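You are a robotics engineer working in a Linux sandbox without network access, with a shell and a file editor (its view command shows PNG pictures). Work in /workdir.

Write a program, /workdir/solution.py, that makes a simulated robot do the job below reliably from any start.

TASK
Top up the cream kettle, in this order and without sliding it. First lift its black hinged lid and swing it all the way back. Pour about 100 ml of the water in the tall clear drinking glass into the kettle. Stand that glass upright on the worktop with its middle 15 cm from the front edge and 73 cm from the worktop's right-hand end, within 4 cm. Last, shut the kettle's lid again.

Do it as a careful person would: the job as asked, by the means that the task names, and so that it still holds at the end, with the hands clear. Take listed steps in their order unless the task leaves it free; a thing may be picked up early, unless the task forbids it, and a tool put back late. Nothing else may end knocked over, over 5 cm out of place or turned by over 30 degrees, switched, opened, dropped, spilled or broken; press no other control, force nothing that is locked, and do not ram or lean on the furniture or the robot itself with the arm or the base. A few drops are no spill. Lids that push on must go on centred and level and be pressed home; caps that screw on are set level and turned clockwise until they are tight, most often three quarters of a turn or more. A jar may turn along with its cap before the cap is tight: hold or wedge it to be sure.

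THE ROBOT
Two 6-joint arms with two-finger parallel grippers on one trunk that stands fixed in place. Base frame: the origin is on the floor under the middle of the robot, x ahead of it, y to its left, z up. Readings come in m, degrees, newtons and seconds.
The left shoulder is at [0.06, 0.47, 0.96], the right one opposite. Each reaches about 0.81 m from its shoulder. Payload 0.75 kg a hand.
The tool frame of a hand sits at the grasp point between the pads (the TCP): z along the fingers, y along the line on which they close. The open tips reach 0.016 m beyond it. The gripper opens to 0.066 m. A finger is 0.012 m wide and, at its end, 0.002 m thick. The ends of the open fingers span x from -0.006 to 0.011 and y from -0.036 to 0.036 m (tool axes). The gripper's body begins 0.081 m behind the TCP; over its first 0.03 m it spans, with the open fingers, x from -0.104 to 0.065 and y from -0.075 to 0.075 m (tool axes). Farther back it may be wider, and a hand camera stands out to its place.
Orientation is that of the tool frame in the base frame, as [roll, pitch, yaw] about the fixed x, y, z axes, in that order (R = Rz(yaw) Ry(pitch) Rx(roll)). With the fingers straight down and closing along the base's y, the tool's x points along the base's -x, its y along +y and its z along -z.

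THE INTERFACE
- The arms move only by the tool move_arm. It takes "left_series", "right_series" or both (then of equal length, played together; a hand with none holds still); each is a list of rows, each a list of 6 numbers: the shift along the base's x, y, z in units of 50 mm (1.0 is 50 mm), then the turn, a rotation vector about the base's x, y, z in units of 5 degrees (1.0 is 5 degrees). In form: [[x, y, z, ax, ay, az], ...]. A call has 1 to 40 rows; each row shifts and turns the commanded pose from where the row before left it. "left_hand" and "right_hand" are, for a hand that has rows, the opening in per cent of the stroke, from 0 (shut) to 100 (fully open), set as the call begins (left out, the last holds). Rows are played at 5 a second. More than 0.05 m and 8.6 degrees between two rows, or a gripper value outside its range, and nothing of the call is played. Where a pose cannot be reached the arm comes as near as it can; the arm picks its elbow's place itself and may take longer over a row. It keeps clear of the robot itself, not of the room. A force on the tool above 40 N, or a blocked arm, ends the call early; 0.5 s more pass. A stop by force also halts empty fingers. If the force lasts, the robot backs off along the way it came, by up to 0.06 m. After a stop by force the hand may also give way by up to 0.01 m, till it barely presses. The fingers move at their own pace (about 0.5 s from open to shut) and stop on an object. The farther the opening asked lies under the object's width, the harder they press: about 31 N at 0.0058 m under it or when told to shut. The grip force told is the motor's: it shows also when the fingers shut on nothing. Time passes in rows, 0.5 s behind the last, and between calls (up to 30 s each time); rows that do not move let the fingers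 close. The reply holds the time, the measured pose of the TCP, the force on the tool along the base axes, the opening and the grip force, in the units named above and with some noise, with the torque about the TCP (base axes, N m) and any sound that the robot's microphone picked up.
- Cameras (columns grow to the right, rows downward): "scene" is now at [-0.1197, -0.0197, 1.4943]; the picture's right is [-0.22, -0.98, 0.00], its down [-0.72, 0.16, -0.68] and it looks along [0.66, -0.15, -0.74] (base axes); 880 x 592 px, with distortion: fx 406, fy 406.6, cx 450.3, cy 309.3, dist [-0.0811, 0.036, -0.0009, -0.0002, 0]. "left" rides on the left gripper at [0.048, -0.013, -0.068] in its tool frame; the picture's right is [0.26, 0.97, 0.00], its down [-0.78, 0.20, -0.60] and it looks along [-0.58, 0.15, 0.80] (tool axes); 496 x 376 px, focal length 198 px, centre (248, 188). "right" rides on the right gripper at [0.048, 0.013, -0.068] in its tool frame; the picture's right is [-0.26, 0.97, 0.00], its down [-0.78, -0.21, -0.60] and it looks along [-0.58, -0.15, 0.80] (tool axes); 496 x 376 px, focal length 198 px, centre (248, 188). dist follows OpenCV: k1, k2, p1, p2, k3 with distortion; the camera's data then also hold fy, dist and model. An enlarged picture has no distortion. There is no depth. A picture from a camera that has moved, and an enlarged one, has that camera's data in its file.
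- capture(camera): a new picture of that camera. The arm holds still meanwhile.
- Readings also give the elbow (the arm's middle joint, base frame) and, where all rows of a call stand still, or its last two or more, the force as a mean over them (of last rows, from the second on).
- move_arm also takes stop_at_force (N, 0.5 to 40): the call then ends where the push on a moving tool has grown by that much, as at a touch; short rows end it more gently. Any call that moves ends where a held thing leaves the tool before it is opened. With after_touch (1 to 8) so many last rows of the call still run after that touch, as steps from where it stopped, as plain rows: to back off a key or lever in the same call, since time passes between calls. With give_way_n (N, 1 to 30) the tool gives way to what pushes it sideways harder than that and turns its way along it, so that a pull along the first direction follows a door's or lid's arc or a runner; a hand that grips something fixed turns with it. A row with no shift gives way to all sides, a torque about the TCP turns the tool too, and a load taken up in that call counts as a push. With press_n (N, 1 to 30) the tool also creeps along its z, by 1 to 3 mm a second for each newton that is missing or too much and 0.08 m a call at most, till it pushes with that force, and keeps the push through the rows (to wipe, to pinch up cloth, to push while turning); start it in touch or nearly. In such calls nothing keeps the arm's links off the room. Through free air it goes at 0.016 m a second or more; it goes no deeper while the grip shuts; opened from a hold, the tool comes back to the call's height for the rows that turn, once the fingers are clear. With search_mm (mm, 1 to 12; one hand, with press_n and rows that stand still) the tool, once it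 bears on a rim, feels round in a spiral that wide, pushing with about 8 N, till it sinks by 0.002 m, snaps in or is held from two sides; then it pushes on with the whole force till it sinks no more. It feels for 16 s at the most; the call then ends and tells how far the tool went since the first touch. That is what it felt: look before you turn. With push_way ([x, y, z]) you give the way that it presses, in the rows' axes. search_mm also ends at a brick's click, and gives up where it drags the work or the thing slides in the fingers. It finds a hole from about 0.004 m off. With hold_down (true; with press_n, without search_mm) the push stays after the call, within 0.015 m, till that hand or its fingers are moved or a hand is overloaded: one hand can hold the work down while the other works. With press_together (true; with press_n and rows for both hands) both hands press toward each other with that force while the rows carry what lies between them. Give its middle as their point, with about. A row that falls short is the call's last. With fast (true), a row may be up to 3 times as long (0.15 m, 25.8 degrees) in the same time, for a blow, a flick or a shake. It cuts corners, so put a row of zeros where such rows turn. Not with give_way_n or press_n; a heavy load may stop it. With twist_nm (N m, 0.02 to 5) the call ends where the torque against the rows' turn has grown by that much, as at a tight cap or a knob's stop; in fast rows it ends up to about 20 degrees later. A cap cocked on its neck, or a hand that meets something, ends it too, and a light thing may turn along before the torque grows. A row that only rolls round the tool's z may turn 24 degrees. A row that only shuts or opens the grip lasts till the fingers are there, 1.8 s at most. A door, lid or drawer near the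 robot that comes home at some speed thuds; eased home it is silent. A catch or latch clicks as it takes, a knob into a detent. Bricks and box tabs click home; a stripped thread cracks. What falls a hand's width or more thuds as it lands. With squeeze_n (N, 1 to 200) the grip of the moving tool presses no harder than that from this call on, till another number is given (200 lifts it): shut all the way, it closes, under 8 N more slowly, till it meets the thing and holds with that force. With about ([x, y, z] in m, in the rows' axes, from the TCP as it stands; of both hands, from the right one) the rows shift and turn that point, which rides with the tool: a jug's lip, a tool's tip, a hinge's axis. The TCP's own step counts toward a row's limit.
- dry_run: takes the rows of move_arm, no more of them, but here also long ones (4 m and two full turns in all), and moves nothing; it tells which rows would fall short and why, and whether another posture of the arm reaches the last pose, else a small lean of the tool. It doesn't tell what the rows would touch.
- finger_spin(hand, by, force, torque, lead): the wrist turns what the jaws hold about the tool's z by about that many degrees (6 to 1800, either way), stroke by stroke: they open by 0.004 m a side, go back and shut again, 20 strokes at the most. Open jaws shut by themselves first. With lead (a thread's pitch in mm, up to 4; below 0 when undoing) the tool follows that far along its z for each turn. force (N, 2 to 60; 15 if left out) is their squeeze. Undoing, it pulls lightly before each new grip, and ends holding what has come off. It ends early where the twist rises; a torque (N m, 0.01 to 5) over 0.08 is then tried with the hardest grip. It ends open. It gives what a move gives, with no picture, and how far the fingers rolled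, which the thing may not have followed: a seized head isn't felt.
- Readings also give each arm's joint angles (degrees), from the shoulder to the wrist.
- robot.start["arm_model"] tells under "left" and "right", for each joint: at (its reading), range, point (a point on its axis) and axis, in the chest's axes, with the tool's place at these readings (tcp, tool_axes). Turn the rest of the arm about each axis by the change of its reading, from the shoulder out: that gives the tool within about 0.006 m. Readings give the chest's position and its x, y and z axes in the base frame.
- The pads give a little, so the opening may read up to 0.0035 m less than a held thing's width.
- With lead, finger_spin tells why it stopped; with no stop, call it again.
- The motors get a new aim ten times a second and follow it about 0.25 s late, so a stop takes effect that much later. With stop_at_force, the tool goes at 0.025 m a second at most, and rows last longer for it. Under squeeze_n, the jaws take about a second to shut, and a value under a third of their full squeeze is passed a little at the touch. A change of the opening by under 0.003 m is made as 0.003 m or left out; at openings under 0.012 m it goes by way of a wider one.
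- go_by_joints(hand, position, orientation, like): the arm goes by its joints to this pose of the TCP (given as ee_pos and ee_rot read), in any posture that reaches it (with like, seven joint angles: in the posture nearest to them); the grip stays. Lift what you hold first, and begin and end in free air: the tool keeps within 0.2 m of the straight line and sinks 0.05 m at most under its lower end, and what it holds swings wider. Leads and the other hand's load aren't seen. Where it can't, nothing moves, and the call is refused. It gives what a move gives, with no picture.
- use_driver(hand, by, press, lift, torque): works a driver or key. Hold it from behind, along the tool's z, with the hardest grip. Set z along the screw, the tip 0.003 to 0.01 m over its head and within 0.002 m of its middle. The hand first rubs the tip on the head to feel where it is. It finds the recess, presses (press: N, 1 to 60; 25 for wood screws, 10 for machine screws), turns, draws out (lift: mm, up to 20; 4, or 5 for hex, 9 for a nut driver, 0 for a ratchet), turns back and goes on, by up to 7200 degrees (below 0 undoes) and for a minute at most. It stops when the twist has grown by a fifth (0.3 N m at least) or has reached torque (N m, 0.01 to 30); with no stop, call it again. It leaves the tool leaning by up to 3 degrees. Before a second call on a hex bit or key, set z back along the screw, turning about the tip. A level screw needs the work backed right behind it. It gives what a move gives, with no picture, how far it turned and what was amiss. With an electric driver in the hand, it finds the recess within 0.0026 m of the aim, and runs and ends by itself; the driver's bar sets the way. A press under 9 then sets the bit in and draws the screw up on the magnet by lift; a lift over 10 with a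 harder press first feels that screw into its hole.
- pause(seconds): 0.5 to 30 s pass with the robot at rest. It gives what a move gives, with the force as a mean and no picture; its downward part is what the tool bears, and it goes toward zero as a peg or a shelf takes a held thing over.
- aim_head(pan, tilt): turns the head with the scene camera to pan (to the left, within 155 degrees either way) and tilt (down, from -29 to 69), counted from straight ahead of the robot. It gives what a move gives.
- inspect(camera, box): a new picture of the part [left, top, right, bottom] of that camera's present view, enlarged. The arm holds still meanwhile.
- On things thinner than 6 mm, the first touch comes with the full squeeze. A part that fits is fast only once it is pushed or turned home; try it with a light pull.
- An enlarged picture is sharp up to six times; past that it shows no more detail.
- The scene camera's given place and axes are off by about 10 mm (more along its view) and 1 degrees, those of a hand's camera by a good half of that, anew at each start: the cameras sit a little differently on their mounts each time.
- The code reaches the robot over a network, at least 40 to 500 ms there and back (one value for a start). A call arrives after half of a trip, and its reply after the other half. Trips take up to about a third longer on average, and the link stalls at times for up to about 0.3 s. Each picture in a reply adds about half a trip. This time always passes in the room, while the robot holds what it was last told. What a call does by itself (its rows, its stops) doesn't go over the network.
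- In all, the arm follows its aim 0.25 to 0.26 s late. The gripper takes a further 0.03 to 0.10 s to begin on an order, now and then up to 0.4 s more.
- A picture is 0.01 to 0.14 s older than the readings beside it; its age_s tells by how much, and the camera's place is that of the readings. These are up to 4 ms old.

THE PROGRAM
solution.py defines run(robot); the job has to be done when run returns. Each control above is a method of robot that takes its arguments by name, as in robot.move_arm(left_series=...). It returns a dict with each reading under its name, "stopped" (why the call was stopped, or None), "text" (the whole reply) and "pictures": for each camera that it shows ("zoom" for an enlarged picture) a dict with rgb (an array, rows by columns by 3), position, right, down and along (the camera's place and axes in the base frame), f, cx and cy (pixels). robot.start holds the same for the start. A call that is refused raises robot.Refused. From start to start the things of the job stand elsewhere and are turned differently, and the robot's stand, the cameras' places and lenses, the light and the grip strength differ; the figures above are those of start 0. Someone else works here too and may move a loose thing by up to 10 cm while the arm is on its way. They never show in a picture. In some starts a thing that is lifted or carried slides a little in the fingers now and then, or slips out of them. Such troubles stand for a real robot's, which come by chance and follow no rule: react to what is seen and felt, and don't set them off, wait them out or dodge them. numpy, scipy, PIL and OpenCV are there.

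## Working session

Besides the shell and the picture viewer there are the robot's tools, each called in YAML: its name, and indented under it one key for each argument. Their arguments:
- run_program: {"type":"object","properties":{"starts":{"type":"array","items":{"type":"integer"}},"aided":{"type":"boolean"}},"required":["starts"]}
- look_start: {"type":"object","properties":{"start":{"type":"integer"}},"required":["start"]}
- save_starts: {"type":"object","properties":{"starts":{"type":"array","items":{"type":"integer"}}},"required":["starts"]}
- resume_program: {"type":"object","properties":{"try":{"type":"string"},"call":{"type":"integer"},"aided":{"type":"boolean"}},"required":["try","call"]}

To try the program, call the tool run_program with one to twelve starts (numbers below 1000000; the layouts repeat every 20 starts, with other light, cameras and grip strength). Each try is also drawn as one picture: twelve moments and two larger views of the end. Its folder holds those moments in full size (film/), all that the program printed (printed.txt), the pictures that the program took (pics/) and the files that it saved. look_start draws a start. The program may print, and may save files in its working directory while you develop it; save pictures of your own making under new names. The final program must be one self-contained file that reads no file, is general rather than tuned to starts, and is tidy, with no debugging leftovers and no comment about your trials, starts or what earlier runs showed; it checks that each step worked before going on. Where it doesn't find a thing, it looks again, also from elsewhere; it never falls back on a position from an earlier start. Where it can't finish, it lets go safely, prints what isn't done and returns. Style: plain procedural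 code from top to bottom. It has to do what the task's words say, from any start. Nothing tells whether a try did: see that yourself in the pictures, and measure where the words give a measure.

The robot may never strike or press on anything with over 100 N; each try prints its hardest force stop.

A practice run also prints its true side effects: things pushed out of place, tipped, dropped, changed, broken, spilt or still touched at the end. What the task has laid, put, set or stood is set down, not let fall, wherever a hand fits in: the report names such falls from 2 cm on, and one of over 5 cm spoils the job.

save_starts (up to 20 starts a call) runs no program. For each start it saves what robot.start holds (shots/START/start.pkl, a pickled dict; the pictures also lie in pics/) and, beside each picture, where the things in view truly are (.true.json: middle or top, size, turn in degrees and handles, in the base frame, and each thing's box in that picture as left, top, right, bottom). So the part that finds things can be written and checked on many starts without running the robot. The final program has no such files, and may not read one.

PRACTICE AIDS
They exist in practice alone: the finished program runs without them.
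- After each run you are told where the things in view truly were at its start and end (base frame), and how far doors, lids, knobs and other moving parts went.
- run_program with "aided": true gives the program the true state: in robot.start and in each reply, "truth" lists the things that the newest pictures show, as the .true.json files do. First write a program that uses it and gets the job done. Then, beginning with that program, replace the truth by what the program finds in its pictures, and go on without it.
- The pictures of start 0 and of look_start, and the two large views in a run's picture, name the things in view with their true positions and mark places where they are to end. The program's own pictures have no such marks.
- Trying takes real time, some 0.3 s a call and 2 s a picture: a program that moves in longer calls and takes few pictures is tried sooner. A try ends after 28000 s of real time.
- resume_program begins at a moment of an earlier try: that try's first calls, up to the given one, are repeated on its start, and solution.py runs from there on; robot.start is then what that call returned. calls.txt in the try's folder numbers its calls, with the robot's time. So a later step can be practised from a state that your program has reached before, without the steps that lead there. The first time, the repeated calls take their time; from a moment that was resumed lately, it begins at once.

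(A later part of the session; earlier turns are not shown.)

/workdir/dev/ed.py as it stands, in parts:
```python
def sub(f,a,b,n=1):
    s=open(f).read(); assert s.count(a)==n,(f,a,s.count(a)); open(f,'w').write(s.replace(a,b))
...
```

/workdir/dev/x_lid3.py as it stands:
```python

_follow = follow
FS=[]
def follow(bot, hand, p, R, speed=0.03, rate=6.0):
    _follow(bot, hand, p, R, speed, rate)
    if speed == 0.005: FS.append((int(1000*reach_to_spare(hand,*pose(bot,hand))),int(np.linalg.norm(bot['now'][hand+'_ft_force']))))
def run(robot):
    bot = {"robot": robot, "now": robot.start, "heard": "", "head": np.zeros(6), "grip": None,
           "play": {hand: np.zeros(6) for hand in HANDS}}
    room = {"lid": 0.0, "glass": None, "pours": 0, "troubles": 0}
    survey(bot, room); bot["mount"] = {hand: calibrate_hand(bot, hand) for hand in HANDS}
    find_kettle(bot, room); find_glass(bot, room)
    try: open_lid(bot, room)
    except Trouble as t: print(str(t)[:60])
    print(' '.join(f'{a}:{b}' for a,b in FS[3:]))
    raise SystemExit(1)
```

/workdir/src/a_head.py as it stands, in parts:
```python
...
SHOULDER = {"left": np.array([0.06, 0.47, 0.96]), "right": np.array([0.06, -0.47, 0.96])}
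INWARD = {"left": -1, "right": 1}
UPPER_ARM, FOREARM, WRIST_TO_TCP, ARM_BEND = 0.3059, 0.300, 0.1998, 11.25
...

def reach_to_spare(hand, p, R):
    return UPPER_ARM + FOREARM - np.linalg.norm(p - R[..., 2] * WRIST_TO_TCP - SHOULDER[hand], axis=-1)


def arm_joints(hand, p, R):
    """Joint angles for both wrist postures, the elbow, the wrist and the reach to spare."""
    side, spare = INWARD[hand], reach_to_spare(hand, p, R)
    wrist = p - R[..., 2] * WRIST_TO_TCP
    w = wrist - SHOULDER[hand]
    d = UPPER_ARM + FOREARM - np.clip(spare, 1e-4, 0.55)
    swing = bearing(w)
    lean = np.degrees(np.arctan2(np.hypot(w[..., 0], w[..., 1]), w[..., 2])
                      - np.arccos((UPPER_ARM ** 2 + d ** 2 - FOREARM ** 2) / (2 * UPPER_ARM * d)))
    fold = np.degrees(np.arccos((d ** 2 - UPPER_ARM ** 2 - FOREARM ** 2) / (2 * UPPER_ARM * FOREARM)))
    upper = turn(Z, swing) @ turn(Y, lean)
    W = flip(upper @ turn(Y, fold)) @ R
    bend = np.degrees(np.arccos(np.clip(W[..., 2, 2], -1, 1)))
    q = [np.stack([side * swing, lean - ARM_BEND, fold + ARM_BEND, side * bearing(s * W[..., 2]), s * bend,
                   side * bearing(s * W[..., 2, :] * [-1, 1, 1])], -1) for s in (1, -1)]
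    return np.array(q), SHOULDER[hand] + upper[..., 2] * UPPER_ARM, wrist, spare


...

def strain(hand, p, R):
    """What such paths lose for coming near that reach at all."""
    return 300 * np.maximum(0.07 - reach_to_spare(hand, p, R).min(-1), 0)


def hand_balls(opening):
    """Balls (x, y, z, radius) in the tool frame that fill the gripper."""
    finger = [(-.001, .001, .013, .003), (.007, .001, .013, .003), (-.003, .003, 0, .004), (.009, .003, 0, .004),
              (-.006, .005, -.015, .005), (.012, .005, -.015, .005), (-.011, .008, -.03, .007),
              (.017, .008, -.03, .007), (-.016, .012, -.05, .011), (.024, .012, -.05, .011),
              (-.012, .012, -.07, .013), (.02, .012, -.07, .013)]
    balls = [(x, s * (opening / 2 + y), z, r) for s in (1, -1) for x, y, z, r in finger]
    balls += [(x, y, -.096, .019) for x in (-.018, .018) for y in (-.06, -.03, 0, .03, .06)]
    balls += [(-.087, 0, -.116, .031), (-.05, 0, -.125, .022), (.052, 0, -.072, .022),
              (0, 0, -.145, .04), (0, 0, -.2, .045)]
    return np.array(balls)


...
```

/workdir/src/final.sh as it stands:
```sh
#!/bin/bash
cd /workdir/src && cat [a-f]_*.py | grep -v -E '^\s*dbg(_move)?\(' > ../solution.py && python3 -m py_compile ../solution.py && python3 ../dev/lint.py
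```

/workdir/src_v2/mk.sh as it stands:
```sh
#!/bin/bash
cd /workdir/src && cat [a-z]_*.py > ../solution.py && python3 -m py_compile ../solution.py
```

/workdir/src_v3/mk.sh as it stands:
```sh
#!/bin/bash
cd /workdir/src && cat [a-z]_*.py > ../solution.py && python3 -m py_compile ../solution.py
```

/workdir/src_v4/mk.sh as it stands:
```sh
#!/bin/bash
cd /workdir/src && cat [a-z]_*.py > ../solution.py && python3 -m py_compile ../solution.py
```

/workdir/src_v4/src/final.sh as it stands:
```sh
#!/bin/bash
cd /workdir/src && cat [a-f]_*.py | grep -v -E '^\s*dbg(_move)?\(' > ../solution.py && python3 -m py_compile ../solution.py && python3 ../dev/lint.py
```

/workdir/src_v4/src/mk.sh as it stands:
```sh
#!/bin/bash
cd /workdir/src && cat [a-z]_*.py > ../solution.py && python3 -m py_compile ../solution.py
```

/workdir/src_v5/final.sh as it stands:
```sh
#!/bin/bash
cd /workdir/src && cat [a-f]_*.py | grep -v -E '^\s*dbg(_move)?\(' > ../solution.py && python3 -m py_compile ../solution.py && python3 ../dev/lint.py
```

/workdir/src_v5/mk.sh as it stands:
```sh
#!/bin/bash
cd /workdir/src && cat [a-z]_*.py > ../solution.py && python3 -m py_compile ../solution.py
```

run_program:
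  starts: [166,186,206,226,246,266,286,306]

```text
start 166: the program crashed; ended at 17 s after 14 calls; force stops 0; side effects: none; picture: runs/040_start166/film.png
truly, at the start (base frame, m): kettle lid middle [0.473, -0.065, 1.109], turned to -0.0 degrees (shut 0.0, open 82.0); tall glass middle [0.509, -0.27, 0.985], turned 173.0 degrees; kettle middle [0.499, -0.056, 1.008], turned 21.0 degrees; deep worktop top [0.72, 0.12, 0.91], turned -90.0 degrees
truly, at the end (base frame, m): kettle lid middle [0.473, -0.065, 1.109], turned to -0.0 degrees (shut 0.0, open 82.0); tall glass middle [0.509, -0.27, 0.985], turned 173.0 degrees; kettle middle [0.499, -0.056, 1.008], turned 21.0 degrees; deep worktop top [0.72, 0.12, 0.91], turned -90.0 degrees; tea mug middle [0.765, -0.01, 0.957], turned 140.0 degrees; milk jug middle [0.785, 0.145, 0.96], turned -110.0 degrees
truly, parts that move: kettle lid turns from 0 (shut) to 82 (open) degrees: -0 at the start, -0 to -0 on the way, -0 at the end
Traceback (most recent call last):
  File "solution.py", line 1638, in run
    try: open_lid(bot, room)
         ~~~~~~~~^^^^^^^^^^^
  File "solution.py", line 1314, in open_lid
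    error = rehearse_swing(bot, room, hand, option, posture)
  File "solution.py", line 1293, in rehearse_swing
    check_kettle(bot, room, hand)
    ~~~~~~~~~~~~^^^^^^^^^^^^^^^^^
  File "solution.py", line 1263, in check_kettle
    zoom = without_arms(head_zoom(bot, expected[:3] - Z * 0.05, 0.18), balls_of(bot, hand))
  File "solution.py", line 902, in without_arms
    if radius >= FOREARM_R:
                 ^^^^^^^^^
NameError: name 'FOREARM_R' is not defined. Did you mean: 'FOREARM'?

start 186: the program crashed; ended at 16 s after 14 calls; force stops 0; side effects: none; picture: runs/040_start186/film.png
truly, at the start (base frame, m): kettle lid middle [0.473, -0.065, 1.109], turned to -0.0 degrees (shut 0.0, open 82.0); tall glass middle [0.509, -0.27, 0.985], turned 173.0 degrees; kettle middle [0.499, -0.056, 1.008], turned 21.0 degrees; deep worktop top [0.72, 0.12, 0.91], turned -90.0 degrees
truly, at the end (base frame, m): kettle lid middle [0.473, -0.065, 1.109], turned to -0.0 degrees (shut 0.0, open 82.0); tall glass middle [0.509, -0.27, 0.985], turned 173.0 degrees; kettle middle [0.499, -0.056, 1.008], turned 21.0 degrees; deep worktop top [0.72, 0.12, 0.91], turned -90.0 degrees; tea mug middle [0.765, -0.01, 0.957], turned 140.0 degrees; milk jug middle [0.785, 0.145, 0.96], turned -110.0 degrees
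truly, parts that move: kettle lid turns from 0 (shut) to 82 (open) degrees: -0 at the start, -0 to -0 on the way, -0 at the end
Traceback (most recent call last):
  File "solution.py", line 1638, in run
    try: open_lid(bot, room)
         ~~~~~~~~^^^^^^^^^^^
  File "solution.py", line 1314, in open_lid
    error = rehearse_swing(bot, room, hand, option, posture)
  File "solution.py", line 1293, in rehearse_swing
    check_kettle(bot, room, hand)
    ~~~~~~~~~~~~^^^^^^^^^^^^^^^^^
  File "solution.py", line 1263, in check_kettle
    zoom = without_arms(head_zoom(bot, expected[:3] - Z * 0.05, 0.18), balls_of(bot, hand))
  File "solution.py", line 902, in without_arms
    if radius >= FOREARM_R:
                 ^^^^^^^^^
NameError: name 'FOREARM_R' is not defined. Did you mean: 'FOREARM'?

start 206: the program crashed; ended at 16 s after 14 calls; force stops 0; side effects: none; picture: runs/040_start206/film.png
truly, at the start (base frame, m): kettle lid middle [0.473, -0.065, 1.109], turned to -0.0 degrees (shut 0.0, open 82.0); tall glass middle [0.509, -0.27, 0.985], turned 173.0 degrees; kettle middle [0.499, -0.056, 1.008], turned 21.0 degrees; deep worktop top [0.72, 0.12, 0.91], turned -90.0 degrees
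truly, at the end (base frame, m): kettle lid middle [0.473, -0.065, 1.109], turned to -0.0 degrees (shut 0.0, open 82.0); tall glass middle [0.509, -0.27, 0.985], turned 173.0 degrees; kettle middle [0.499, -0.056, 1.008], turned 21.0 degrees; deep worktop top [0.72, 0.12, 0.91], turned -90.0 degrees; tea mug middle [0.765, -0.01, 0.957], turned 140.0 degrees; milk jug middle [0.785, 0.145, 0.96], turned -110.0 degrees
truly, parts that move: kettle lid turns from 0 (shut) to 82 (open) degrees: -0 at the start, -0 to -0 on the way, -0 at the end
Traceback (most recent call last):
  File "solution.py", line 1638, in run
    try: open_lid(bot, room)
         ~~~~~~~~^^^^^^^^^^^
  File "solution.py", line 1314, in open_lid
    error = rehearse_swing(bot, room, hand, option, posture)
  File "solution.py", line 1293, in rehearse_swing
    check_kettle(bot, room, hand)
    ~~~~~~~~~~~~^^^^^^^^^^^^^^^^^
  File "solution.py", line 1263, in check_kettle
    zoom = without_arms(head_zoom(bot, expected[:3] - Z * 0.05, 0.18), balls_of(bot, hand))
  File "solution.py", line 902, in without_arms
    if radius >= FOREARM_R:
                 ^^^^^^^^^
NameError: name 'FOREARM_R' is not defined. Did you mean: 'FOREARM'?

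start 226: the program crashed; ended at 16 s after 14 calls; force stops 0; side effects: none; picture: runs/040_start226/film.png
truly, at the start (base frame, m): kettle lid middle [0.473, -0.065, 1.109], turned to -0.0 degrees (shut 0.0, open 82.0); tall glass middle [0.509, -0.27, 0.985], turned 173.0 degrees; kettle middle [0.499, -0.056, 1.008], turned 21.0 degrees; deep worktop top [0.72, 0.12, 0.91], turned -90.0 degrees
truly, at the end (base frame, m): kettle lid middle [0.473, -0.065, 1.109], turned to -0.0 degrees (shut 0.0, open 82.0); tall glass middle [0.509, -0.27, 0.985], turned 173.0 degrees; kettle middle [0.499, -0.056, 1.008], turned 21.0 degrees; deep worktop top [0.72, 0.12, 0.91], turned -90.0 degrees; tea mug middle [0.765, -0.01, 0.957], turned 140.0 degrees; milk jug middle [0.785, 0.145, 0.96], turned -110.0 degrees
truly, parts that move: kettle lid turns from 0 (shut) to 82 (open) degrees: -0 at the start, -0 to -0 on the way, -0 at the end
Traceback (most recent call last):
  File "solution.py", line 1638, in run
    try: open_lid(bot, room)
         ~~~~~~~~^^^^^^^^^^^
  File "solution.py", line 1314, in open_lid
    error = rehearse_swing(bot, room, hand, option, posture)
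  File "solution.py", line 1293, in rehearse_swing
    check_kettle(bot, room, hand)
    ~~~~~~~~~~~~^^^^^^^^^^^^^^^^^
  File "solution.py", line 1263, in check_kettle
    zoom = without_arms(head_zoom(bot, expected[:3] - Z * 0.05, 0.18), balls_of(bot, hand))
  File "solution.py", line 902, in without_arms
    if radius >= FOREARM_R:
                 ^^^^^^^^^
NameError: name 'FOREARM_R' is not defined. Did you mean: 'FOREARM'?

start 246: the program crashed; ended at 18 s after 14 calls; force stops 0; side effects: none; picture: runs/040_start246/film.png
truly, at the start (base frame, m): kettle lid middle [0.473, -0.065, 1.109], turned to -0.0 degrees (shut 0.0, open 82.0); tall glass middle [0.509, -0.27, 0.985], turned 173.0 degrees; kettle middle [0.499, -0.056, 1.008], turned 21.0 degrees; deep worktop top [0.72, 0.12, 0.91], turned -90.0 degrees
truly, at the end (base frame, m): kettle lid middle [0.473, -0.065, 1.109], turned to -0.0 degrees (shut 0.0, open 82.0); tall glass middle [0.509, -0.27, 0.985], turned 173.0 degrees; kettle middle [0.499, -0.056, 1.008], turned 21.0 degrees; deep worktop top [0.72, 0.12, 0.91], turned -90.0 degrees; tea mug middle [0.765, -0.01, 0.957], turned 140.0 degrees; milk jug middle [0.785, 0.145, 0.96], turned -110.0 degrees
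truly, parts that move: kettle lid turns from 0 (shut) to 82 (open) degrees: -0 at the start, -0 to -0 on the way, -0 at the end
Traceback (most recent call last):
  File "solution.py", line 1638, in run
    try: open_lid(bot, room)
         ~~~~~~~~^^^^^^^^^^^
  File "solution.py", line 1314, in open_lid
    error = rehearse_swing(bot, room, hand, option, posture)
  File "solution.py", line 1293, in rehearse_swing
    check_kettle(bot, room, hand)
    ~~~~~~~~~~~~^^^^^^^^^^^^^^^^^
  File "solution.py", line 1263, in check_kettle
    zoom = without_arms(head_zoom(bot, expected[:3] - Z * 0.05, 0.18), balls_of(bot, hand))
  File "solution.py", line 902, in without_arms
    if radius >= FOREARM_R:
                 ^^^^^^^^^
NameError: name 'FOREARM_R' is not defined. Did you mean: 'FOREARM'?

start 266: the program crashed; ended at 19 s after 14 calls; force stops 0; side effects: none; picture: runs/040_start266/film.png
truly, at the start (base frame, m): kettle lid middle [0.473, -0.065, 1.109], turned to -0.0 degrees (shut 0.0, open 82.0); tall glass middle [0.509, -0.27, 0.985], turned 173.0 degrees; kettle middle [0.499, -0.056, 1.008], turned 21.0 degrees; deep worktop top [0.72, 0.12, 0.91], turned -90.0 degrees
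truly, at the end (base frame, m): kettle lid middle [0.473, -0.065, 1.109], turned to -0.0 degrees (shut 0.0, open 82.0); tall glass middle [0.509, -0.27, 0.985], turned 173.0 degrees; kettle middle [0.499, -0.056, 1.008], turned 21.0 degrees; deep worktop top [0.72, 0.12, 0.91], turned -90.0 degrees; tea mug middle [0.765, -0.01, 0.957], turned 140.0 degrees; milk jug middle [0.785, 0.145, 0.96], turned -110.0 degrees
truly, parts that move: kettle lid turns from 0 (shut) to 82 (open) degrees: -0 at the start, -0 to -0 on the way, -0 at the end
Traceback (most recent call last):
  File "solution.py", line 1638, in run
    try: open_lid(bot, room)
         ~~~~~~~~^^^^^^^^^^^
  File "solution.py", line 1314, in open_lid
    error = rehearse_swing(bot, room, hand, option, posture)
  File "solution.py", line 1293, in rehearse_swing
    check_kettle(bot, room, hand)
    ~~~~~~~~~~~~^^^^^^^^^^^^^^^^^
  File "solution.py", line 1263, in check_kettle
    zoom = without_arms(head_zoom(bot, expected[:3] - Z * 0.05, 0.18), balls_of(bot, hand))
  File "solution.py", line 902, in without_arms
    if radius >= FOREARM_R:
                 ^^^^^^^^^
NameError: name 'FOREARM_R' is not defined. Did you mean: 'FOREARM'?

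start 286: the program crashed; ended at 17 s after 14 calls; force stops 0; side effects: none; picture: runs/040_start286/film.png
truly, at the start (base frame, m): kettle lid middle [0.473, -0.065, 1.109], turned to -0.0 degrees (shut 0.0, open 82.0); tall glass middle [0.509, -0.27, 0.985], turned 173.0 degrees; kettle middle [0.499, -0.056, 1.008], turned 21.0 degrees; deep worktop top [0.72, 0.12, 0.91], turned -90.0 degrees
truly, at the end (base frame, m): kettle lid middle [0.473, -0.065, 1.109], turned to -0.0 degrees (shut 0.0, open 82.0); tall glass middle [0.509, -0.27, 0.985], turned 173.0 degrees; kettle middle [0.499, -0.056, 1.008], turned 21.0 degrees; deep worktop top [0.72, 0.12, 0.91], turned -90.0 degrees; tea mug middle [0.765, -0.01, 0.957], turned 140.0 degrees; milk jug middle [0.785, 0.145, 0.96], turned -110.0 degrees
truly, parts that move: kettle lid turns from 0 (shut) to 82 (open) degrees: -0 at the start, -0 to -0 on the way, -0 at the end
Traceback (most recent call last):
  File "solution.py", line 1638, in run
    try: open_lid(bot, room)
         ~~~~~~~~^^^^^^^^^^^
  File "solution.py", line 1314, in open_lid
    error = rehearse_swing(bot, room, hand, option, posture)
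  File "solution.py", line 1293, in rehearse_swing
    check_kettle(bot, room, hand)
    ~~~~~~~~~~~~^^^^^^^^^^^^^^^^^
  File "solution.py", line 1263, in check_kettle
    zoom = without_arms(head_zoom(bot, expected[:3] - Z * 0.05, 0.18), balls_of(bot, hand))
  File "solution.py", line 902, in without_arms
    if radius >= FOREARM_R:
                 ^^^^^^^^^
NameError: name 'FOREARM_R' is not defined. Did you mean: 'FOREARM'?

start 306: the program crashed; ended at 16 s after 14 calls; force stops 0; side effects: none; picture: runs/040_start306/film.png
truly, at the start (base frame, m): kettle lid middle [0.473, -0.065, 1.109], turned to -0.0 degrees (shut 0.0, open 82.0); tall glass middle [0.509, -0.27, 0.985], turned 173.0 degrees; kettle middle [0.499, -0.056, 1.008], turned 21.0 degrees; deep worktop top [0.72, 0.12, 0.91], turned -90.0 degrees
truly, at the end (base frame, m): kettle lid middle [0.473, -0.065, 1.109], turned to -0.0 degrees (shut 0.0, open 82.0); tall glass middle [0.509, -0.27, 0.985], turned 173.0 degrees; kettle middle [0.499, -0.056, 1.008], turned 21.0 degrees; deep worktop top [0.72, 0.12, 0.91], turned -90.0 degrees; tea mug middle [0.765, -0.01, 0.957], turned 140.0 degrees; milk jug middle [0.785, 0.145, 0.96], turned -110.0 degrees
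truly, parts that move: kettle lid turns from 0 (shut) to 82 (open) degrees: -0 at the start, -0 to -0 on the way, -0 at the end
Traceback (most recent call last):
  File "solution.py", line 1638, in run
    try: open_lid(bot, room)
         ~~~~~~~~^^^^^^^^^^^
  File "solution.py", line 1314, in open_lid
    error = rehearse_swing(bot, room, hand, option, posture)
  File "solution.py", line 1293, in rehearse_swing
    check_kettle(bot, room, hand)
    ~~~~~~~~~~~~^^^^^^^^^^^^^^^^^
  File "solution.py", line 1263, in check_kettle
    zoom = without_arms(head_zoom(bot, expected[:3] - Z * 0.05, 0.18), balls_of(bot, hand))
  File "solution.py", line 902, in without_arms
    if radius >= FOREARM_R:
                 ^^^^^^^^^
NameError: name 'FOREARM_R' is not defined. Did you mean: 'FOREARM'?
```

```bash
cd /workdir; ls -d src_v* src_v4/src; mv src_v4/src src_v5; cp src_v5/a_head.py src/a_head.py; python3 - <<'EOF'
exec(open('dev/ed.py').read())
sub(A,'''def arm_joints(hand, p, R):
    """Joint angles for both wrist postures, the elbow, the wrist and the reach to spare."""
    side = INWARD[hand]
    wrist = p - R[..., 2] * WRIST_TO_TCP
    w = wrist - SHOULDER[hand]
    spare = UPPER_ARM + FOREARM - np.linalg.norm(w, axis=-1)
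''','''def reach_to_spare(hand, p, R):
    return UPPER_ARM + FOREARM - np.linalg.norm(p - R[..., 2] * WRIST_TO_TCP - SHOULDER[hand], axis=-1)


def arm_joints(hand, p, R):
    """Joint angles for both wrist postures, the elbow, the wrist and the reach to spare."""
    side, spare = INWARD[hand], reach_to_spare(hand, p, R)
    wrist = p - R[..., 2] * WRIST_TO_TCP
    w = wrist - SHOULDER[hand]
''')
sub(A,'''def hand_balls(opening):''','''def strain(hand, p, R):
    """What such paths lose for coming near that reach at all."""
    return 300 * np.maximum(0.07 - reach_to_spare(hand, p, R).min(-1), 0)


def hand_balls(opening):''')
EOF
bash src/final.sh; diff final_c.py solution.py
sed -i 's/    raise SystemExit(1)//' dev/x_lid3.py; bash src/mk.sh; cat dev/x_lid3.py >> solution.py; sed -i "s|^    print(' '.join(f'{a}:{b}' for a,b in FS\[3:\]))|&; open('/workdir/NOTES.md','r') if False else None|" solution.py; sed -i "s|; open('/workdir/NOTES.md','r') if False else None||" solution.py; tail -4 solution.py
```

```text
src_v1
src_v2
src_v3
src_v4
src_v4/src
unused top-level: set()
unused in glass_shape {'eye'}
unused in finger_shape {'eye'}
1587 lines; long: []
False False
129a130,133
> def reach_to_spare(hand, p, R):
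>     return UPPER_ARM + FOREARM - np.linalg.norm(p - R[..., 2] * WRIST_TO_TCP - SHOULDER[hand], axis=-1)
> 
> 
132c136
<     side = INWARD[hand]
---
>     side, spare = INWARD[hand], reach_to_spare(hand, p, R)
135d138
<     spare = UPPER_ARM + FOREARM - np.linalg.norm(w, axis=-1)
164a168,172
> def strain(hand, p, R):
>     """What such paths lose for coming near that reach at all."""
>     return 300 * np.maximum(0.07 - reach_to_spare(hand, p, R).min(-1), 0)
> 
> 
332c340,341
<     best = best_of(ease(hand, p, R), gap_of, -0.05 * np.abs(options[:, 1] - 25) - 100 * np.abs(options[:, 2]), 28)
---
>     bonus = -0.05 * np.abs(options[:, 1] - 25) - 100 * np.abs(options[:, 2]) - strain(hand, p, R)
>     best = best_of(ease(hand, p, R), gap_of, bonus, 28)
388c397
<                  - 200 * drawn[:, 5] - drawn[:, 6:] @ [5, 5, 20])
---
>                  - 200 * drawn[:, 5] - drawn[:, 6:] @ [5, 5, 20] - strain(hand, p, R))
413c422
<     bonus = -0.03 * np.abs(offsets - (35, 60, 15)[room["troubles"] % 3]) - (way < 0)
---
>     bonus = -0.03 * np.abs(offsets - (35, 60, 15)[room["troubles"] % 3]) - (way < 0) - strain(hand, p, R)
1065c1074,1075
<     metres and degrees that a row may have. Returns why it was stopped, or None."""
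---
>     metres and degrees that a row may have; near its full stretch the arm bends and straightens more
>     slowly, which keeps the friction down. Returns why it was stopped, or None."""
1069c1079,1081
<     effort = np.maximum(np.linalg.norm(shifts, axis=1) / speed, np.linalg.norm(turns, axis=1) / rate) + 1e-6
---
>     spare = reach_to_spare(hand, p, R)
>     bending = np.abs(np.diff(spare)) / np.maximum((np.minimum(spare[:-1], spare[1:]) - 0.035) / 4, 0.003)
>     effort = np.max([np.linalg.norm(shifts, axis=1) / speed, np.linalg.norm(turns, axis=1) / rate, bending], 0) + 1e-6
    try: open_lid(bot, room)
    except Trouble as t: print(str(t)[:60])
    print(' '.join(f'{a}:{b}' for a,b in FS[3:]))
```

```bash
cd /workdir; echo "    raise SystemError" >> dev/x_lid3.py; bash src/mk.sh; cat dev/x_lid3.py >> solution.py; python3 -m py_compile solution.py; tail -3 solution.py
```

```text
    print(' '.join(f'{a}:{b}' for a,b in FS[3:]))

    raise SystemError
```

run_program:
  starts: [166,186,206,226,246,266,286,306]

```text
start 166: the program crashed; ended at 73 s after 40 calls; force stops 0; side effects: none; picture: runs/041_start166/film.png
truly, at the start (base frame, m): kettle lid middle [0.473, -0.065, 1.109], turned to -0.0 degrees (shut 0.0, open 82.0); tall glass middle [0.509, -0.27, 0.985], turned 173.0 degrees; kettle middle [0.499, -0.056, 1.008], turned 21.0 degrees; deep worktop top [0.72, 0.12, 0.91], turned -90.0 degrees
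truly, at the end (base frame, m): kettle lid middle [0.52, -0.048, 1.166], turned to 82.0 degrees (shut 0.0, open 82.0); tall glass middle [0.509, -0.27, 0.985], turned 173.0 degrees; kettle middle [0.5, -0.056, 1.008], turned 21.0 degrees; deep worktop top [0.72, 0.12, 0.91], turned -90.0 degrees
truly, parts that move: kettle lid turns from 0 (shut) to 82 (open) degrees: -0 at the start, -0 to 82 on the way, 82 at the end; tea drawer slides from 0 (shut) to 400 (open) mm: 0 at the start, 0 to 0 on the way, 0 at the end
40:24 37:22 33:23 29:2 25:27 24:25 21:25 20:26 19:20 18:18
Traceback (most recent call last):
  File "solution.py", line 1653, in run
    raise SystemError
SystemError

start 186: the program crashed; ended at 70 s after 40 calls; force stops 0; side effects: none; picture: runs/041_start186/film.png
truly, at the start (base frame, m): kettle lid middle [0.473, -0.065, 1.109], turned to -0.0 degrees (shut 0.0, open 82.0); tall glass middle [0.509, -0.27, 0.985], turned 173.0 degrees; kettle middle [0.499, -0.056, 1.008], turned 21.0 degrees; deep worktop top [0.72, 0.12, 0.91], turned -90.0 degrees
truly, at the end (base frame, m): kettle lid middle [0.52, -0.047, 1.166], turned to 82.0 degrees (shut 0.0, open 82.0); tall glass middle [0.509, -0.27, 0.985], turned 173.0 degrees; kettle middle [0.5, -0.055, 1.008], turned 21.0 degrees; deep worktop top [0.72, 0.12, 0.91], turned -90.0 degrees
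truly, parts that move: kettle lid turns from 0 (shut) to 82 (open) degrees: -0 at the start, -0 to 82 on the way, 82 at the end; tea drawer slides from 0 (shut) to 400 (open) mm: 0 at the start, 0 to 0 on the way, 0 at the end
42:25 38:24 33:13 30:26 26:27 25:21 23:11 20:14 21:14 19:25
Traceback (most recent call last):
  File "solution.py", line 1653, in run
    raise SystemError
SystemError

start 206: the program crashed; ended at 71 s after 40 calls; force stops 0; side effects: none; picture: runs/041_start206/film.png
truly, at the start (base frame, m): kettle lid middle [0.473, -0.065, 1.109], turned to -0.0 degrees (shut 0.0, open 82.0); tall glass middle [0.509, -0.27, 0.985], turned 173.0 degrees; kettle middle [0.499, -0.056, 1.008], turned 21.0 degrees; deep worktop top [0.72, 0.12, 0.91], turned -90.0 degrees
truly, at the end (base frame, m): kettle lid middle [0.522, -0.045, 1.166], turned to 81.8 degrees (shut 0.0, open 82.0); tall glass middle [0.509, -0.27, 0.985], turned 173.0 degrees; kettle middle [0.502, -0.053, 1.008], turned 22.0 degrees; deep worktop top [0.72, 0.12, 0.91], turned -90.0 degrees
truly, parts that move: kettle lid turns from 0 (shut) to 82 (open) degrees: -0 at the start, -0 to 82 on the way, 81.8 at the end; tea drawer slides from 0 (shut) to 400 (open) mm: 0 at the start, 0 to 0 on the way, 0 at the end
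43:17 38:22 36:15 29:22 29:15 25:21 22:17 20:26 19:4 18:27
Traceback (most recent call last):
  File "solution.py", line 1653, in run
    raise SystemError
SystemError

start 226: the program crashed; ended at 74 s after 42 calls; force stops 0; side effects: none; picture: runs/041_start226/film.png
truly, at the start (base frame, m): kettle lid middle [0.473, -0.065, 1.109], turned to -0.0 degrees (shut 0.0, open 82.0); tall glass middle [0.509, -0.27, 0.985], turned 173.0 degrees; kettle middle [0.499, -0.056, 1.008], turned 21.0 degrees; deep worktop top [0.72, 0.12, 0.91], turned -90.0 degrees
truly, at the end (base frame, m): kettle lid middle [0.52, -0.048, 1.166], turned to 81.9 degrees (shut 0.0, open 82.0); tall glass middle [0.509, -0.27, 0.985], turned 173.0 degrees; kettle middle [0.5, -0.056, 1.008], turned 20.0 degrees; deep worktop top [0.72, 0.12, 0.91], turned -90.0 degrees
truly, parts that move: kettle lid turns from 0 (shut) to 82 (open) degrees: -0 at the start, -0 to 81.9 on the way, 81.9 at the end; tea drawer slides from 0 (shut) to 400 (open) mm: 0 at the start, 0 to 0 on the way, 0 at the end
40:24 37:23 33:23 28:26 24:11 22:20 21:18 18:25 18:9 18:7
Traceback (most recent call last):
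  File "solution.py", line 1653, in run
    raise SystemError
SystemError

start 246: the program crashed; ended at 73 s after 40 calls; force stops 0; side effects: none; picture: runs/041_start246/film.png
truly, at the start (base frame, m): kettle lid middle [0.473, -0.065, 1.109], turned to -0.0 degrees (shut 0.0, open 82.0); tall glass middle [0.509, -0.27, 0.985], turned 173.0 degrees; kettle middle [0.499, -0.056, 1.008], turned 21.0 degrees; deep worktop top [0.72, 0.12, 0.91], turned -90.0 degrees
truly, at the end (base frame, m): kettle lid middle [0.52, -0.048, 1.166], turned to 81.7 degrees (shut 0.0, open 82.0); tall glass middle [0.509, -0.27, 0.985], turned 173.0 degrees; kettle middle [0.5, -0.056, 1.008], turned 21.0 degrees; deep worktop top [0.72, 0.12, 0.91], turned -90.0 degrees
truly, parts that move: kettle lid turns from 0 (shut) to 82 (open) degrees: -0 at the start, -0 to 81.7 on the way, 81.7 at the end; tea drawer slides from 0 (shut) to 400 (open) mm: 0 at the start, 0 to 0 on the way, 0 at the end
44:20 40:20 35:26 31:24 29:26 27:25 24:27 23:5 22:25 22:10
Traceback (most recent call last):
  File "solution.py", line 1653, in run
    raise SystemError
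SystemError

start 266: the program crashed; ended at 78 s after 40 calls; force stops 0; side effects: none; picture: runs/041_start266/film.png
truly, at the start (base frame, m): kettle lid middle [0.473, -0.065, 1.109], turned to -0.0 degrees (shut 0.0, open 82.0); tall glass middle [0.509, -0.27, 0.985], turned 173.0 degrees; kettle middle [0.499, -0.056, 1.008], turned 21.0 degrees; deep worktop top [0.72, 0.12, 0.91], turned -90.0 degrees
truly, at the end (base frame, m): kettle lid middle [0.521, -0.048, 1.166], turned to 82.0 degrees (shut 0.0, open 82.0); tall glass middle [0.509, -0.27, 0.985], turned 173.0 degrees; kettle middle [0.5, -0.057, 1.008], turned 21.0 degrees; deep worktop top [0.72, 0.12, 0.91], turned -90.0 degrees
truly, parts that move: kettle lid turns from 0 (shut) to 82 (open) degrees: -0 at the start, -0 to 82 on the way, 82 at the end; tea drawer slides from 0 (shut) to 400 (open) mm: 0 at the start, 0 to 0 on the way, 0 at the end
43:21 38:24 33:27 30:28 27:26 24:24 24:11 21:3 19:22 20:10
Traceback (most recent call last):
  File "solution.py", line 1653, in run
    raise SystemError
SystemError

start 286: the program crashed; ended at 71 s after 40 calls; force stops 0; side effects: none; picture: runs/041_start286/film.png
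truly, at the start (base frame, m): kettle lid middle [0.473, -0.065, 1.109], turned to -0.0 degrees (shut 0.0, open 82.0); tall glass middle [0.509, -0.27, 0.985], turned 173.0 degrees; kettle middle [0.499, -0.056, 1.008], turned 21.0 degrees; deep worktop top [0.72, 0.12, 0.91], turned -90.0 degrees
truly, at the end (base frame, m): kettle lid middle [0.521, -0.047, 1.166], turned to 82.0 degrees (shut 0.0, open 82.0); tall glass middle [0.509, -0.27, 0.985], turned 173.0 degrees; kettle middle [0.501, -0.055, 1.008], turned 22.0 degrees; deep worktop top [0.72, 0.12, 0.91], turned -90.0 degrees
truly, parts that move: kettle lid turns from 0 (shut) to 82 (open) degrees: -0 at the start, -0 to 82 on the way, 82 at the end; tea drawer slides from 0 (shut) to 400 (open) mm: 0 at the start, 0 to 0 on the way, 0 at the end
48:18 43:23 39:21 34:22 29:23 27:20 24:19 21:20 21:8 19:24
Traceback (most recent call last):
  File "solution.py", line 1653, in run
    raise SystemError
SystemError

start 306: the program crashed; ended at 69 s after 40 calls; force stops 0; side effects: none; picture: runs/041_start306/film.png
truly, at the start (base frame, m): kettle lid middle [0.473, -0.065, 1.109], turned to -0.0 degrees (shut 0.0, open 82.0); tall glass middle [0.509, -0.27, 0.985], turned 173.0 degrees; kettle middle [0.499, -0.056, 1.008], turned 21.0 degrees; deep worktop top [0.72, 0.12, 0.91], turned -90.0 degrees
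truly, at the end (base frame, m): kettle lid middle [0.52, -0.047, 1.166], turned to 81.8 degrees (shut 0.0, open 82.0); tall glass middle [0.509, -0.27, 0.985], turned 173.0 degrees; kettle middle [0.5, -0.056, 1.008], turned 22.0 degrees; deep worktop top [0.72, 0.12, 0.91], turned -90.0 degrees
truly, parts that move: kettle lid turns from 0 (shut) to 82 (open) degrees: -0 at the start, -0 to 81.8 on the way, 81.8 at the end; tea drawer slides from 0 (shut) to 400 (open) mm: 0 at the start, 0 to 0 on the way, 0 at the end
51:21 45:20 40:22 36:24 32:27 28:20 25:24 23:22 22:23 21:21
Traceback (most recent call last):
  File "solution.py", line 1653, in run
    raise SystemError
SystemError
```

```bash
cd /workdir; bash src/final.sh; cp solution.py final_d.py
```

```text
unused top-level: set()
unused in glass_shape {'eye'}
unused in finger_shape {'eye'}
1587 lines; long: []
False False
```

run_program:
  starts: [320,321,322,323,324,325,326,327,328,329]

```text
start 320: the program ran to its end; ended at 364 s after 191 calls; force stops 0; side effects: none; picture: runs/042_start320/film.png
truly, at the start (base frame, m): kettle lid middle [0.438, -0.089, 1.109], turned to -0.0 degrees (shut 0.0, open 82.0); tall glass middle [0.45, -0.25, 0.985], turned -62.0 degrees; kettle middle [0.449, -0.063, 1.008], turned 68.0 degrees; deep worktop top [0.67, 0.12, 0.91], turned -90.0 degrees; dirty teaspoon middle [0.6, 0.34, 0.917], turned -78.0 degrees
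truly, at the end (base frame, m): kettle lid middle [0.439, -0.09, 1.109], turned to -0.0 degrees (shut 0.0, open 82.0); tall glass middle [0.447, 0.16, 0.985], turned -30.0 degrees; kettle middle [0.45, -0.064, 1.008], turned 68.0 degrees; deep worktop top [0.67, 0.12, 0.91], turned -90.0 degrees
truly, parts that move: kettle lid turns from 0 (shut) to 82 (open) degrees: -0 at the start, -0 to 82 on the way, -0 at the end; tea drawer slides from 0 (shut) to 400 (open) mm: 0 at the start, 0 to 0 on the way, 0 at the end; kettle switch turns from 0 (shut) to 14 (open) degrees: 0 at the start, 0 to 0 on the way, 0 at the end; cutlery drawer slides from 0 (shut) to 400 (open) mm: 0 at the start, 0 to 0 on the way, 0 at the end
Trying again: the glass has slid in the fingers.
Done: 105 ml poured.

start 321: the program ran to its end; ended at 254 s after 126 calls; force stops 0; side effects: none; picture: runs/042_start321/film.png
truly, at the start (base frame, m): kettle lid middle [0.432, -0.031, 1.109], turned to -0.0 degrees (shut 0.0, open 82.0); tall glass middle [0.346, -0.356, 0.985], turned 45.0 degrees; kettle middle [0.441, -0.058, 1.008], turned -70.0 degrees; deep worktop top [0.62, 0.12, 0.91], turned -90.0 degrees; dirty teaspoon middle [0.55, 0.34, 0.917], turned -78.0 degrees; dirty cereal bowl middle [0.652, 0.482, 0.95], turned -90.0 degrees; kettle switch middle [0.358, -0.113, 0.932], turned to -0.0 degrees (shut 0.0, open 14.0); dirty side plate middle [0.655, 0.485, 0.92], turned -50.0 degrees; dish towel middle [0.645, -0.372, 0.914], its own corners [[0.511, -0.21, 0.913], [0.521, -0.544, 0.913], [0.779, -0.533, 0.913], [0.767, -0.199, 0.914]], 99% lying open; cutlery drawer middle [0.443, 0.534, 0.748], slid to 0.0 (shut 0.0, open 0.4); dirty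 mug middle [0.665, 0.325, 0.957], turned -140.0 degrees
truly, at the end (base frame, m): kettle lid middle [0.431, -0.03, 1.109], turned to -0.0 degrees (shut 0.0, open 82.0); tall glass middle [0.39, 0.153, 0.985], turned 98.0 degrees; kettle middle [0.439, -0.057, 1.008], turned -71.0 degrees; deep worktop top [0.62, 0.12, 0.91], turned -90.0 degrees
truly, parts that move: kettle lid turns from 0 (shut) to 82 (open) degrees: -0 at the start, -0 to 81.8 on the way, -0 at the end; kettle switch turns from 0 (shut) to 14 (open) degrees: -0 at the start, -0 to -0 on the way, 0 at the end; cutlery drawer slides from 0 (shut) to 400 (open) mm: 0 at the start, 0 to 0 on the way, 0 at the end; tea drawer slides from 0 (shut) to 400 (open) mm: 0 at the start, 0 to 0 on the way, 0 at the end
Done: 106 ml poured.

start 322: the program ran to its end; ended at 253 s after 137 calls; force stops 0; side effects: none; picture: runs/042_start322/film.png
truly, at the start (base frame, m): kettle lid middle [0.423, 0.02, 1.109], turned to -0.0 degrees (shut 0.0, open 82.0); tall glass middle [0.411, -0.327, 0.985], turned -132.0 degrees; kettle middle [0.449, 0.008, 1.008], turned -24.0 degrees; deep worktop top [0.62, 0.17, 0.91], turned -90.0 degrees; dirty teaspoon middle [0.55, 0.39, 0.917], turned -78.0 degrees; dirty cereal bowl middle [0.652, 0.532, 0.95], turned -90.0 degrees; dirty side plate middle [0.655, 0.535, 0.92], turned -50.0 degrees; dirty mug middle [0.665, 0.375, 0.957], turned -140.0 degrees; dish towel middle [0.645, -0.322, 0.914], its own corners [[0.511, -0.16, 0.913], [0.521, -0.494, 0.913], [0.779, -0.483, 0.913], [0.767, -0.149, 0.914]], 99% lying open; cutlery drawer middle [0.443, 0.584, 0.748], slid to 0.0 (shut 0.0, open 0.4)
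truly, at the end (base frame, m): kettle lid middle [0.425, 0.02, 1.109], turned to -0.0 degrees (shut 0.0, open 82.0); tall glass middle [0.392, 0.202, 0.985], turned -62.0 degrees; kettle middle [0.45, 0.007, 1.008], turned -26.0 degrees; deep worktop top [0.62, 0.17, 0.91], turned -90.0 degrees
truly, parts that move: kettle lid turns from 0 (shut) to 82 (open) degrees: -0 at the start, -0 to 82 on the way, -0 at the end; cutlery drawer slides from 0 (shut) to 400 (open) mm: 0 at the start, 0 to 0 on the way, 0 at the end; kettle switch turns from 0 (shut) to 14 (open) degrees: -0 at the start, -0 to -0 on the way, 0 at the end; tea drawer slides from 0 (shut) to 400 (open) mm: 0 at the start, 0 to 0 on the way, 0 at the end
Done: 91 ml poured.

start 323: the program ran to its end; ended at 280 s after 167 calls; force stops 0; side effects: spilled 79 ml or g; something was spilt; picture: runs/042_start323/film.png
truly, at the start (base frame, m): kettle lid middle [0.498, -0.052, 1.109], turned to -0.0 degrees (shut 0.0, open 82.0); tall glass middle [0.461, -0.372, 0.985], turned -24.0 degrees; kettle middle [0.471, -0.059, 1.008], turned -165.0 degrees; deep worktop top [0.72, 0.12, 0.91], turned -90.0 degrees
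truly, at the end (base frame, m): kettle lid middle [0.498, -0.053, 1.109], turned to -0.0 degrees (shut 0.0, open 82.0); tall glass middle [0.487, 0.163, 0.985], turned 20.0 degrees; kettle middle [0.471, -0.06, 1.008], turned -166.0 degrees; deep worktop top [0.72, 0.12, 0.91], turned -90.0 degrees
truly, parts that move: kettle lid turns from 0 (shut) to 82 (open) degrees: -0 at the start, -0 to 82 on the way, -0 at the end; kettle switch turns from 0 (shut) to 14 (open) degrees: -0 at the start, -0 to -0 on the way, 0 at the end; tea drawer slides from 0 (shut) to 400 (open) mm: 0 at the start, 0 to 0 on the way, 0 at the end; cutlery drawer slides from 0 (shut) to 400 (open) mm: 0 at the start, 0 to 0 on the way, 0 at the end
Done: 86 ml poured.

start 324: the program ran to its end; ended at 284 s after 160 calls; force stops 0; side effects: none; picture: runs/042_start324/film.png
truly, at the start (base frame, m): kettle lid middle [0.361, -0.028, 1.109], turned to -0.0 degrees (shut 0.0, open 82.0); tall glass middle [0.358, -0.194, 0.985], turned -79.0 degrees; kettle middle [0.386, -0.016, 1.008], turned 27.0 degrees; deep worktop top [0.62, 0.17, 0.91], turned -90.0 degrees; dirty teaspoon middle [0.55, 0.39, 0.917], turned -78.0 degrees; dirty cereal bowl middle [0.652, 0.532, 0.95], turned -90.0 degrees; dirty side plate middle [0.655, 0.535, 0.92], turned -50.0 degrees; dirty mug middle [0.665, 0.375, 0.957], turned -140.0 degrees; dish towel middle [0.645, -0.322, 0.914], its own corners [[0.511, -0.16, 0.913], [0.521, -0.494, 0.913], [0.779, -0.483, 0.913], [0.767, -0.149, 0.914]], 99% lying open; cutlery drawer middle [0.443, 0.584, 0.748], slid to 0.0 (shut 0.0, open 0.4)
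truly, at the end (base frame, m): kettle lid middle [0.361, -0.03, 1.109], turned to -0.0 degrees (shut 0.0, open 82.0); tall glass middle [0.389, 0.202, 0.985], turned -26.0 degrees; kettle middle [0.386, -0.017, 1.008], turned 27.0 degrees; deep worktop top [0.62, 0.17, 0.91], turned -90.0 degrees; dirty teaspoon middle [0.55, 0.39, 0.917], turned -78.0 degrees
truly, parts that move: kettle lid turns from 0 (shut) to 82 (open) degrees: -0 at the start, -0 to 82 on the way, -0 at the end; cutlery drawer slides from 0 (shut) to 400 (open) mm: 0 at the start, 0 to 0 on the way, 0 at the end; kettle switch turns from 0 (shut) to 14 (open) degrees: -0 at the start, -0 to -0 on the way, 0 at the end; tea drawer slides from 0 (shut) to 400 (open) mm: 0 at the start, 0 to 0 on the way, 0 at the end
Done: 114 ml poured.

start 325: the program ran to its end; ended at 230 s after 135 calls; force stops 0; side effects: none; picture: runs/042_start325/film.png
truly, at the start (base frame, m): kettle lid middle [0.454, -0.046, 1.109], turned to -0.0 degrees (shut 0.0, open 82.0); tall glass middle [0.421, -0.308, 0.985], turned 40.0 degrees; kettle middle [0.446, -0.073, 1.008], turned -107.0 degrees; deep worktop top [0.67, 0.12, 0.91], turned -90.0 degrees; dirty teaspoon middle [0.6, 0.34, 0.917], turned -78.0 degrees
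truly, at the end (base frame, m): kettle lid middle [0.455, -0.045, 1.109], turned to -0.0 degrees (shut 0.0, open 82.0); tall glass middle [0.445, 0.15, 0.985], turned 82.0 degrees; kettle middle [0.446, -0.072, 1.008], turned -107.0 degrees; deep worktop top [0.67, 0.12, 0.91], turned -90.0 degrees
truly, parts that move: kettle lid turns from 0 (shut) to 82 (open) degrees: -0 at the start, -0 to 82 on the way, -0 at the end; kettle switch turns from 0 (shut) to 14 (open) degrees: -0 at the start, -0 to -0 on the way, 0 at the end; tea drawer slides from 0 (shut) to 400 (open) mm: 0 at the start, 0 to 0 on the way, 0 at the end; cutlery drawer slides from 0 (shut) to 400 (open) mm: 0 at the start, 0 to 0 on the way, 0 at the end
Done: 99 ml poured.

start 326: the program ran to its end; ended at 272 s after 164 calls; force stops 0; side effects: none; picture: runs/042_start326/film.png
truly, at the start (base frame, m): kettle lid middle [0.473, -0.065, 1.109], turned to -0.0 degrees (shut 0.0, open 82.0); tall glass middle [0.509, -0.27, 0.985], turned 173.0 degrees; kettle middle [0.499, -0.056, 1.008], turned 21.0 degrees; deep worktop top [0.72, 0.12, 0.91], turned -90.0 degrees
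truly, at the end (base frame, m): kettle lid middle [0.473, -0.065, 1.109], turned to -0.0 degrees (shut 0.0, open 82.0); tall glass middle [0.493, 0.151, 0.985], turned -127.0 degrees; kettle middle [0.499, -0.056, 1.008], turned 20.0 degrees; deep worktop top [0.72, 0.12, 0.91], turned -90.0 degrees
truly, parts that move: kettle lid turns from 0 (shut) to 82 (open) degrees: -0 at the start, -0 to 82 on the way, -0 at the end; tea drawer slides from 0 (shut) to 400 (open) mm: 0 at the start, 0 to 0 on the way, 0 at the end; kettle switch turns from 0 (shut) to 14 (open) degrees: 0 at the start, 0 to 0 on the way, 0 at the end; cutlery drawer slides from 0 (shut) to 400 (open) mm: 0 at the start, 0 to 0 on the way, 0 at the end
Done: 102 ml poured.

start 327: the program ran to its end; ended at 290 s after 162 calls; force stops 0; side effects: none; picture: runs/042_start327/film.png
truly, at the start (base frame, m): kettle lid middle [0.325, -0.091, 1.109], turned to -0.0 degrees (shut 0.0, open 82.0); tall glass middle [0.369, -0.283, 0.985], turned 127.0 degrees; kettle middle [0.325, -0.063, 1.008], turned 92.0 degrees; deep worktop top [0.62, 0.12, 0.91], turned -90.0 degrees; dirty teaspoon middle [0.55, 0.34, 0.917], turned -78.0 degrees; dirty cereal bowl middle [0.652, 0.482, 0.95], turned -90.0 degrees; dirty side plate middle [0.655, 0.485, 0.92], turned -50.0 degrees; dish towel middle [0.645, -0.372, 0.914], its own corners [[0.511, -0.21, 0.913], [0.521, -0.544, 0.913], [0.779, -0.533, 0.913], [0.767, -0.199, 0.914]], 99% lying open; cutlery drawer middle [0.443, 0.534, 0.748], slid to 0.0 (shut 0.0, open 0.4); dirty mug middle [0.665, 0.325, 0.957], turned -140.0 degrees
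truly, at the end (base frame, m): kettle lid middle [0.327, -0.089, 1.109], turned to -0.0 degrees (shut 0.0, open 82.0); tall glass middle [0.392, 0.149, 0.985], turned -134.0 degrees; kettle middle [0.325, -0.061, 1.008], turned 95.0 degrees; deep worktop top [0.62, 0.12, 0.91], turned -90.0 degrees; dirty cereal bowl middle [0.652, 0.482, 0.95], turned -90.0 degrees
truly, parts that move: kettle lid turns from 0 (shut) to 82 (open) degrees: -0 at the start, -0 to 82 on the way, -0 at the end; cutlery drawer slides from 0 (shut) to 400 (open) mm: 0 at the start, 0 to 0 on the way, 0 at the end; kettle switch turns from 0 (shut) to 14 (open) degrees: -0 at the start, -0 to -0 on the way, 0 at the end; tea drawer slides from 0 (shut) to 400 (open) mm: 0 at the start, 0 to 0 on the way, 0 at the end
Done: 93 ml poured.

start 328: the program ran to its end; ended at 290 s after 167 calls; force stops 0; side effects: none; picture: runs/042_start328/film.png
truly, at the start (base frame, m): kettle lid middle [0.407, -0.102, 1.109], turned to -0.0 degrees (shut 0.0, open 82.0); tall glass middle [0.474, -0.349, 0.985], turned 32.0 degrees; kettle middle [0.433, -0.093, 1.008], turned 20.0 degrees; deep worktop top [0.67, 0.07, 0.91], turned -90.0 degrees; kettle switch middle [0.49, -0.175, 0.932], turned to -0.0 degrees (shut 0.0, open 14.0); dirty teaspoon middle [0.6, 0.29, 0.917], turned -78.0 degrees
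truly, at the end (base frame, m): kettle lid middle [0.41, -0.102, 1.109], turned to -0.0 degrees (shut 0.0, open 82.0); tall glass middle [0.441, 0.098, 0.985], turned 41.0 degrees; kettle middle [0.436, -0.092, 1.008], turned 22.0 degrees; deep worktop top [0.67, 0.07, 0.91], turned -90.0 degrees
truly, parts that move: kettle lid turns from 0 (shut) to 82 (open) degrees: -0 at the start, -0 to 81.8 on the way, -0 at the end; kettle switch turns from 0 (shut) to 14 (open) degrees: -0 at the start, -0 to -0 on the way, 0 at the end; tea drawer slides from 0 (shut) to 400 (open) mm: 0 at the start, 0 to 0 on the way, 0 at the end; cutlery drawer slides from 0 (shut) to 400 (open) mm: 0 at the start, 0 to 0 on the way, 0 at the end
Done: 100 ml poured.

start 329: the program ran to its end; ended at 252 s after 136 calls; force stops 0; side effects: none; picture: runs/042_start329/film.png
truly, at the start (base frame, m): kettle lid middle [0.352, -0.121, 1.109], turned to -0.0 degrees (shut 0.0, open 82.0); tall glass middle [0.337, -0.304, 0.985], turned 91.0 degrees; kettle middle [0.379, -0.113, 1.008], turned 19.0 degrees; deep worktop top [0.62, 0.12, 0.91], turned -90.0 degrees; dirty teaspoon middle [0.55, 0.34, 0.917], turned -78.0 degrees; dirty cereal bowl middle [0.652, 0.482, 0.95], turned -90.0 degrees; dirty side plate middle [0.655, 0.485, 0.92], turned -50.0 degrees; dish towel middle [0.645, -0.372, 0.914], its own corners [[0.511, -0.21, 0.913], [0.521, -0.544, 0.913], [0.779, -0.533, 0.913], [0.767, -0.199, 0.914]], 99% lying open; cutlery drawer middle [0.443, 0.534, 0.748], slid to 0.0 (shut 0.0, open 0.4); dirty mug middle [0.665, 0.325, 0.957], turned -140.0 degrees
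truly, at the end (base frame, m): kettle lid middle [0.352, -0.122, 1.109], turned to -0.0 degrees (shut 0.0, open 82.0); tall glass middle [0.398, 0.151, 0.985], turned 125.0 degrees; kettle middle [0.378, -0.113, 1.008], turned 19.0 degrees; deep worktop top [0.62, 0.12, 0.91], turned -90.0 degrees; right wall cupboard door middle [0.689, 0.433, 1.752], turned to 0.0 degrees (shut 0.0, open 100.0)
truly, parts that move: kettle lid turns from 0 (shut) to 82 (open) degrees: -0 at the start, -0 to 82 on the way, -0 at the end; cutlery drawer slides from 0 (shut) to 400 (open) mm: 0 at the start, 0 to 0 on the way, 0 at the end; tea drawer slides from 0 (shut) to 400 (open) mm: 0 at the start, 0 to 0 on the way, 0 at the end; kettle switch turns from 0 (shut) to 14 (open) degrees: 0 at the start, 0 to 0 on the way, 0 at the end; right wall cupboard door turns from 0 (shut) to 100 (open) degrees: 0 at the start, 0 to 0 on the way, 0 at the end
Done: 90 ml poured.
```

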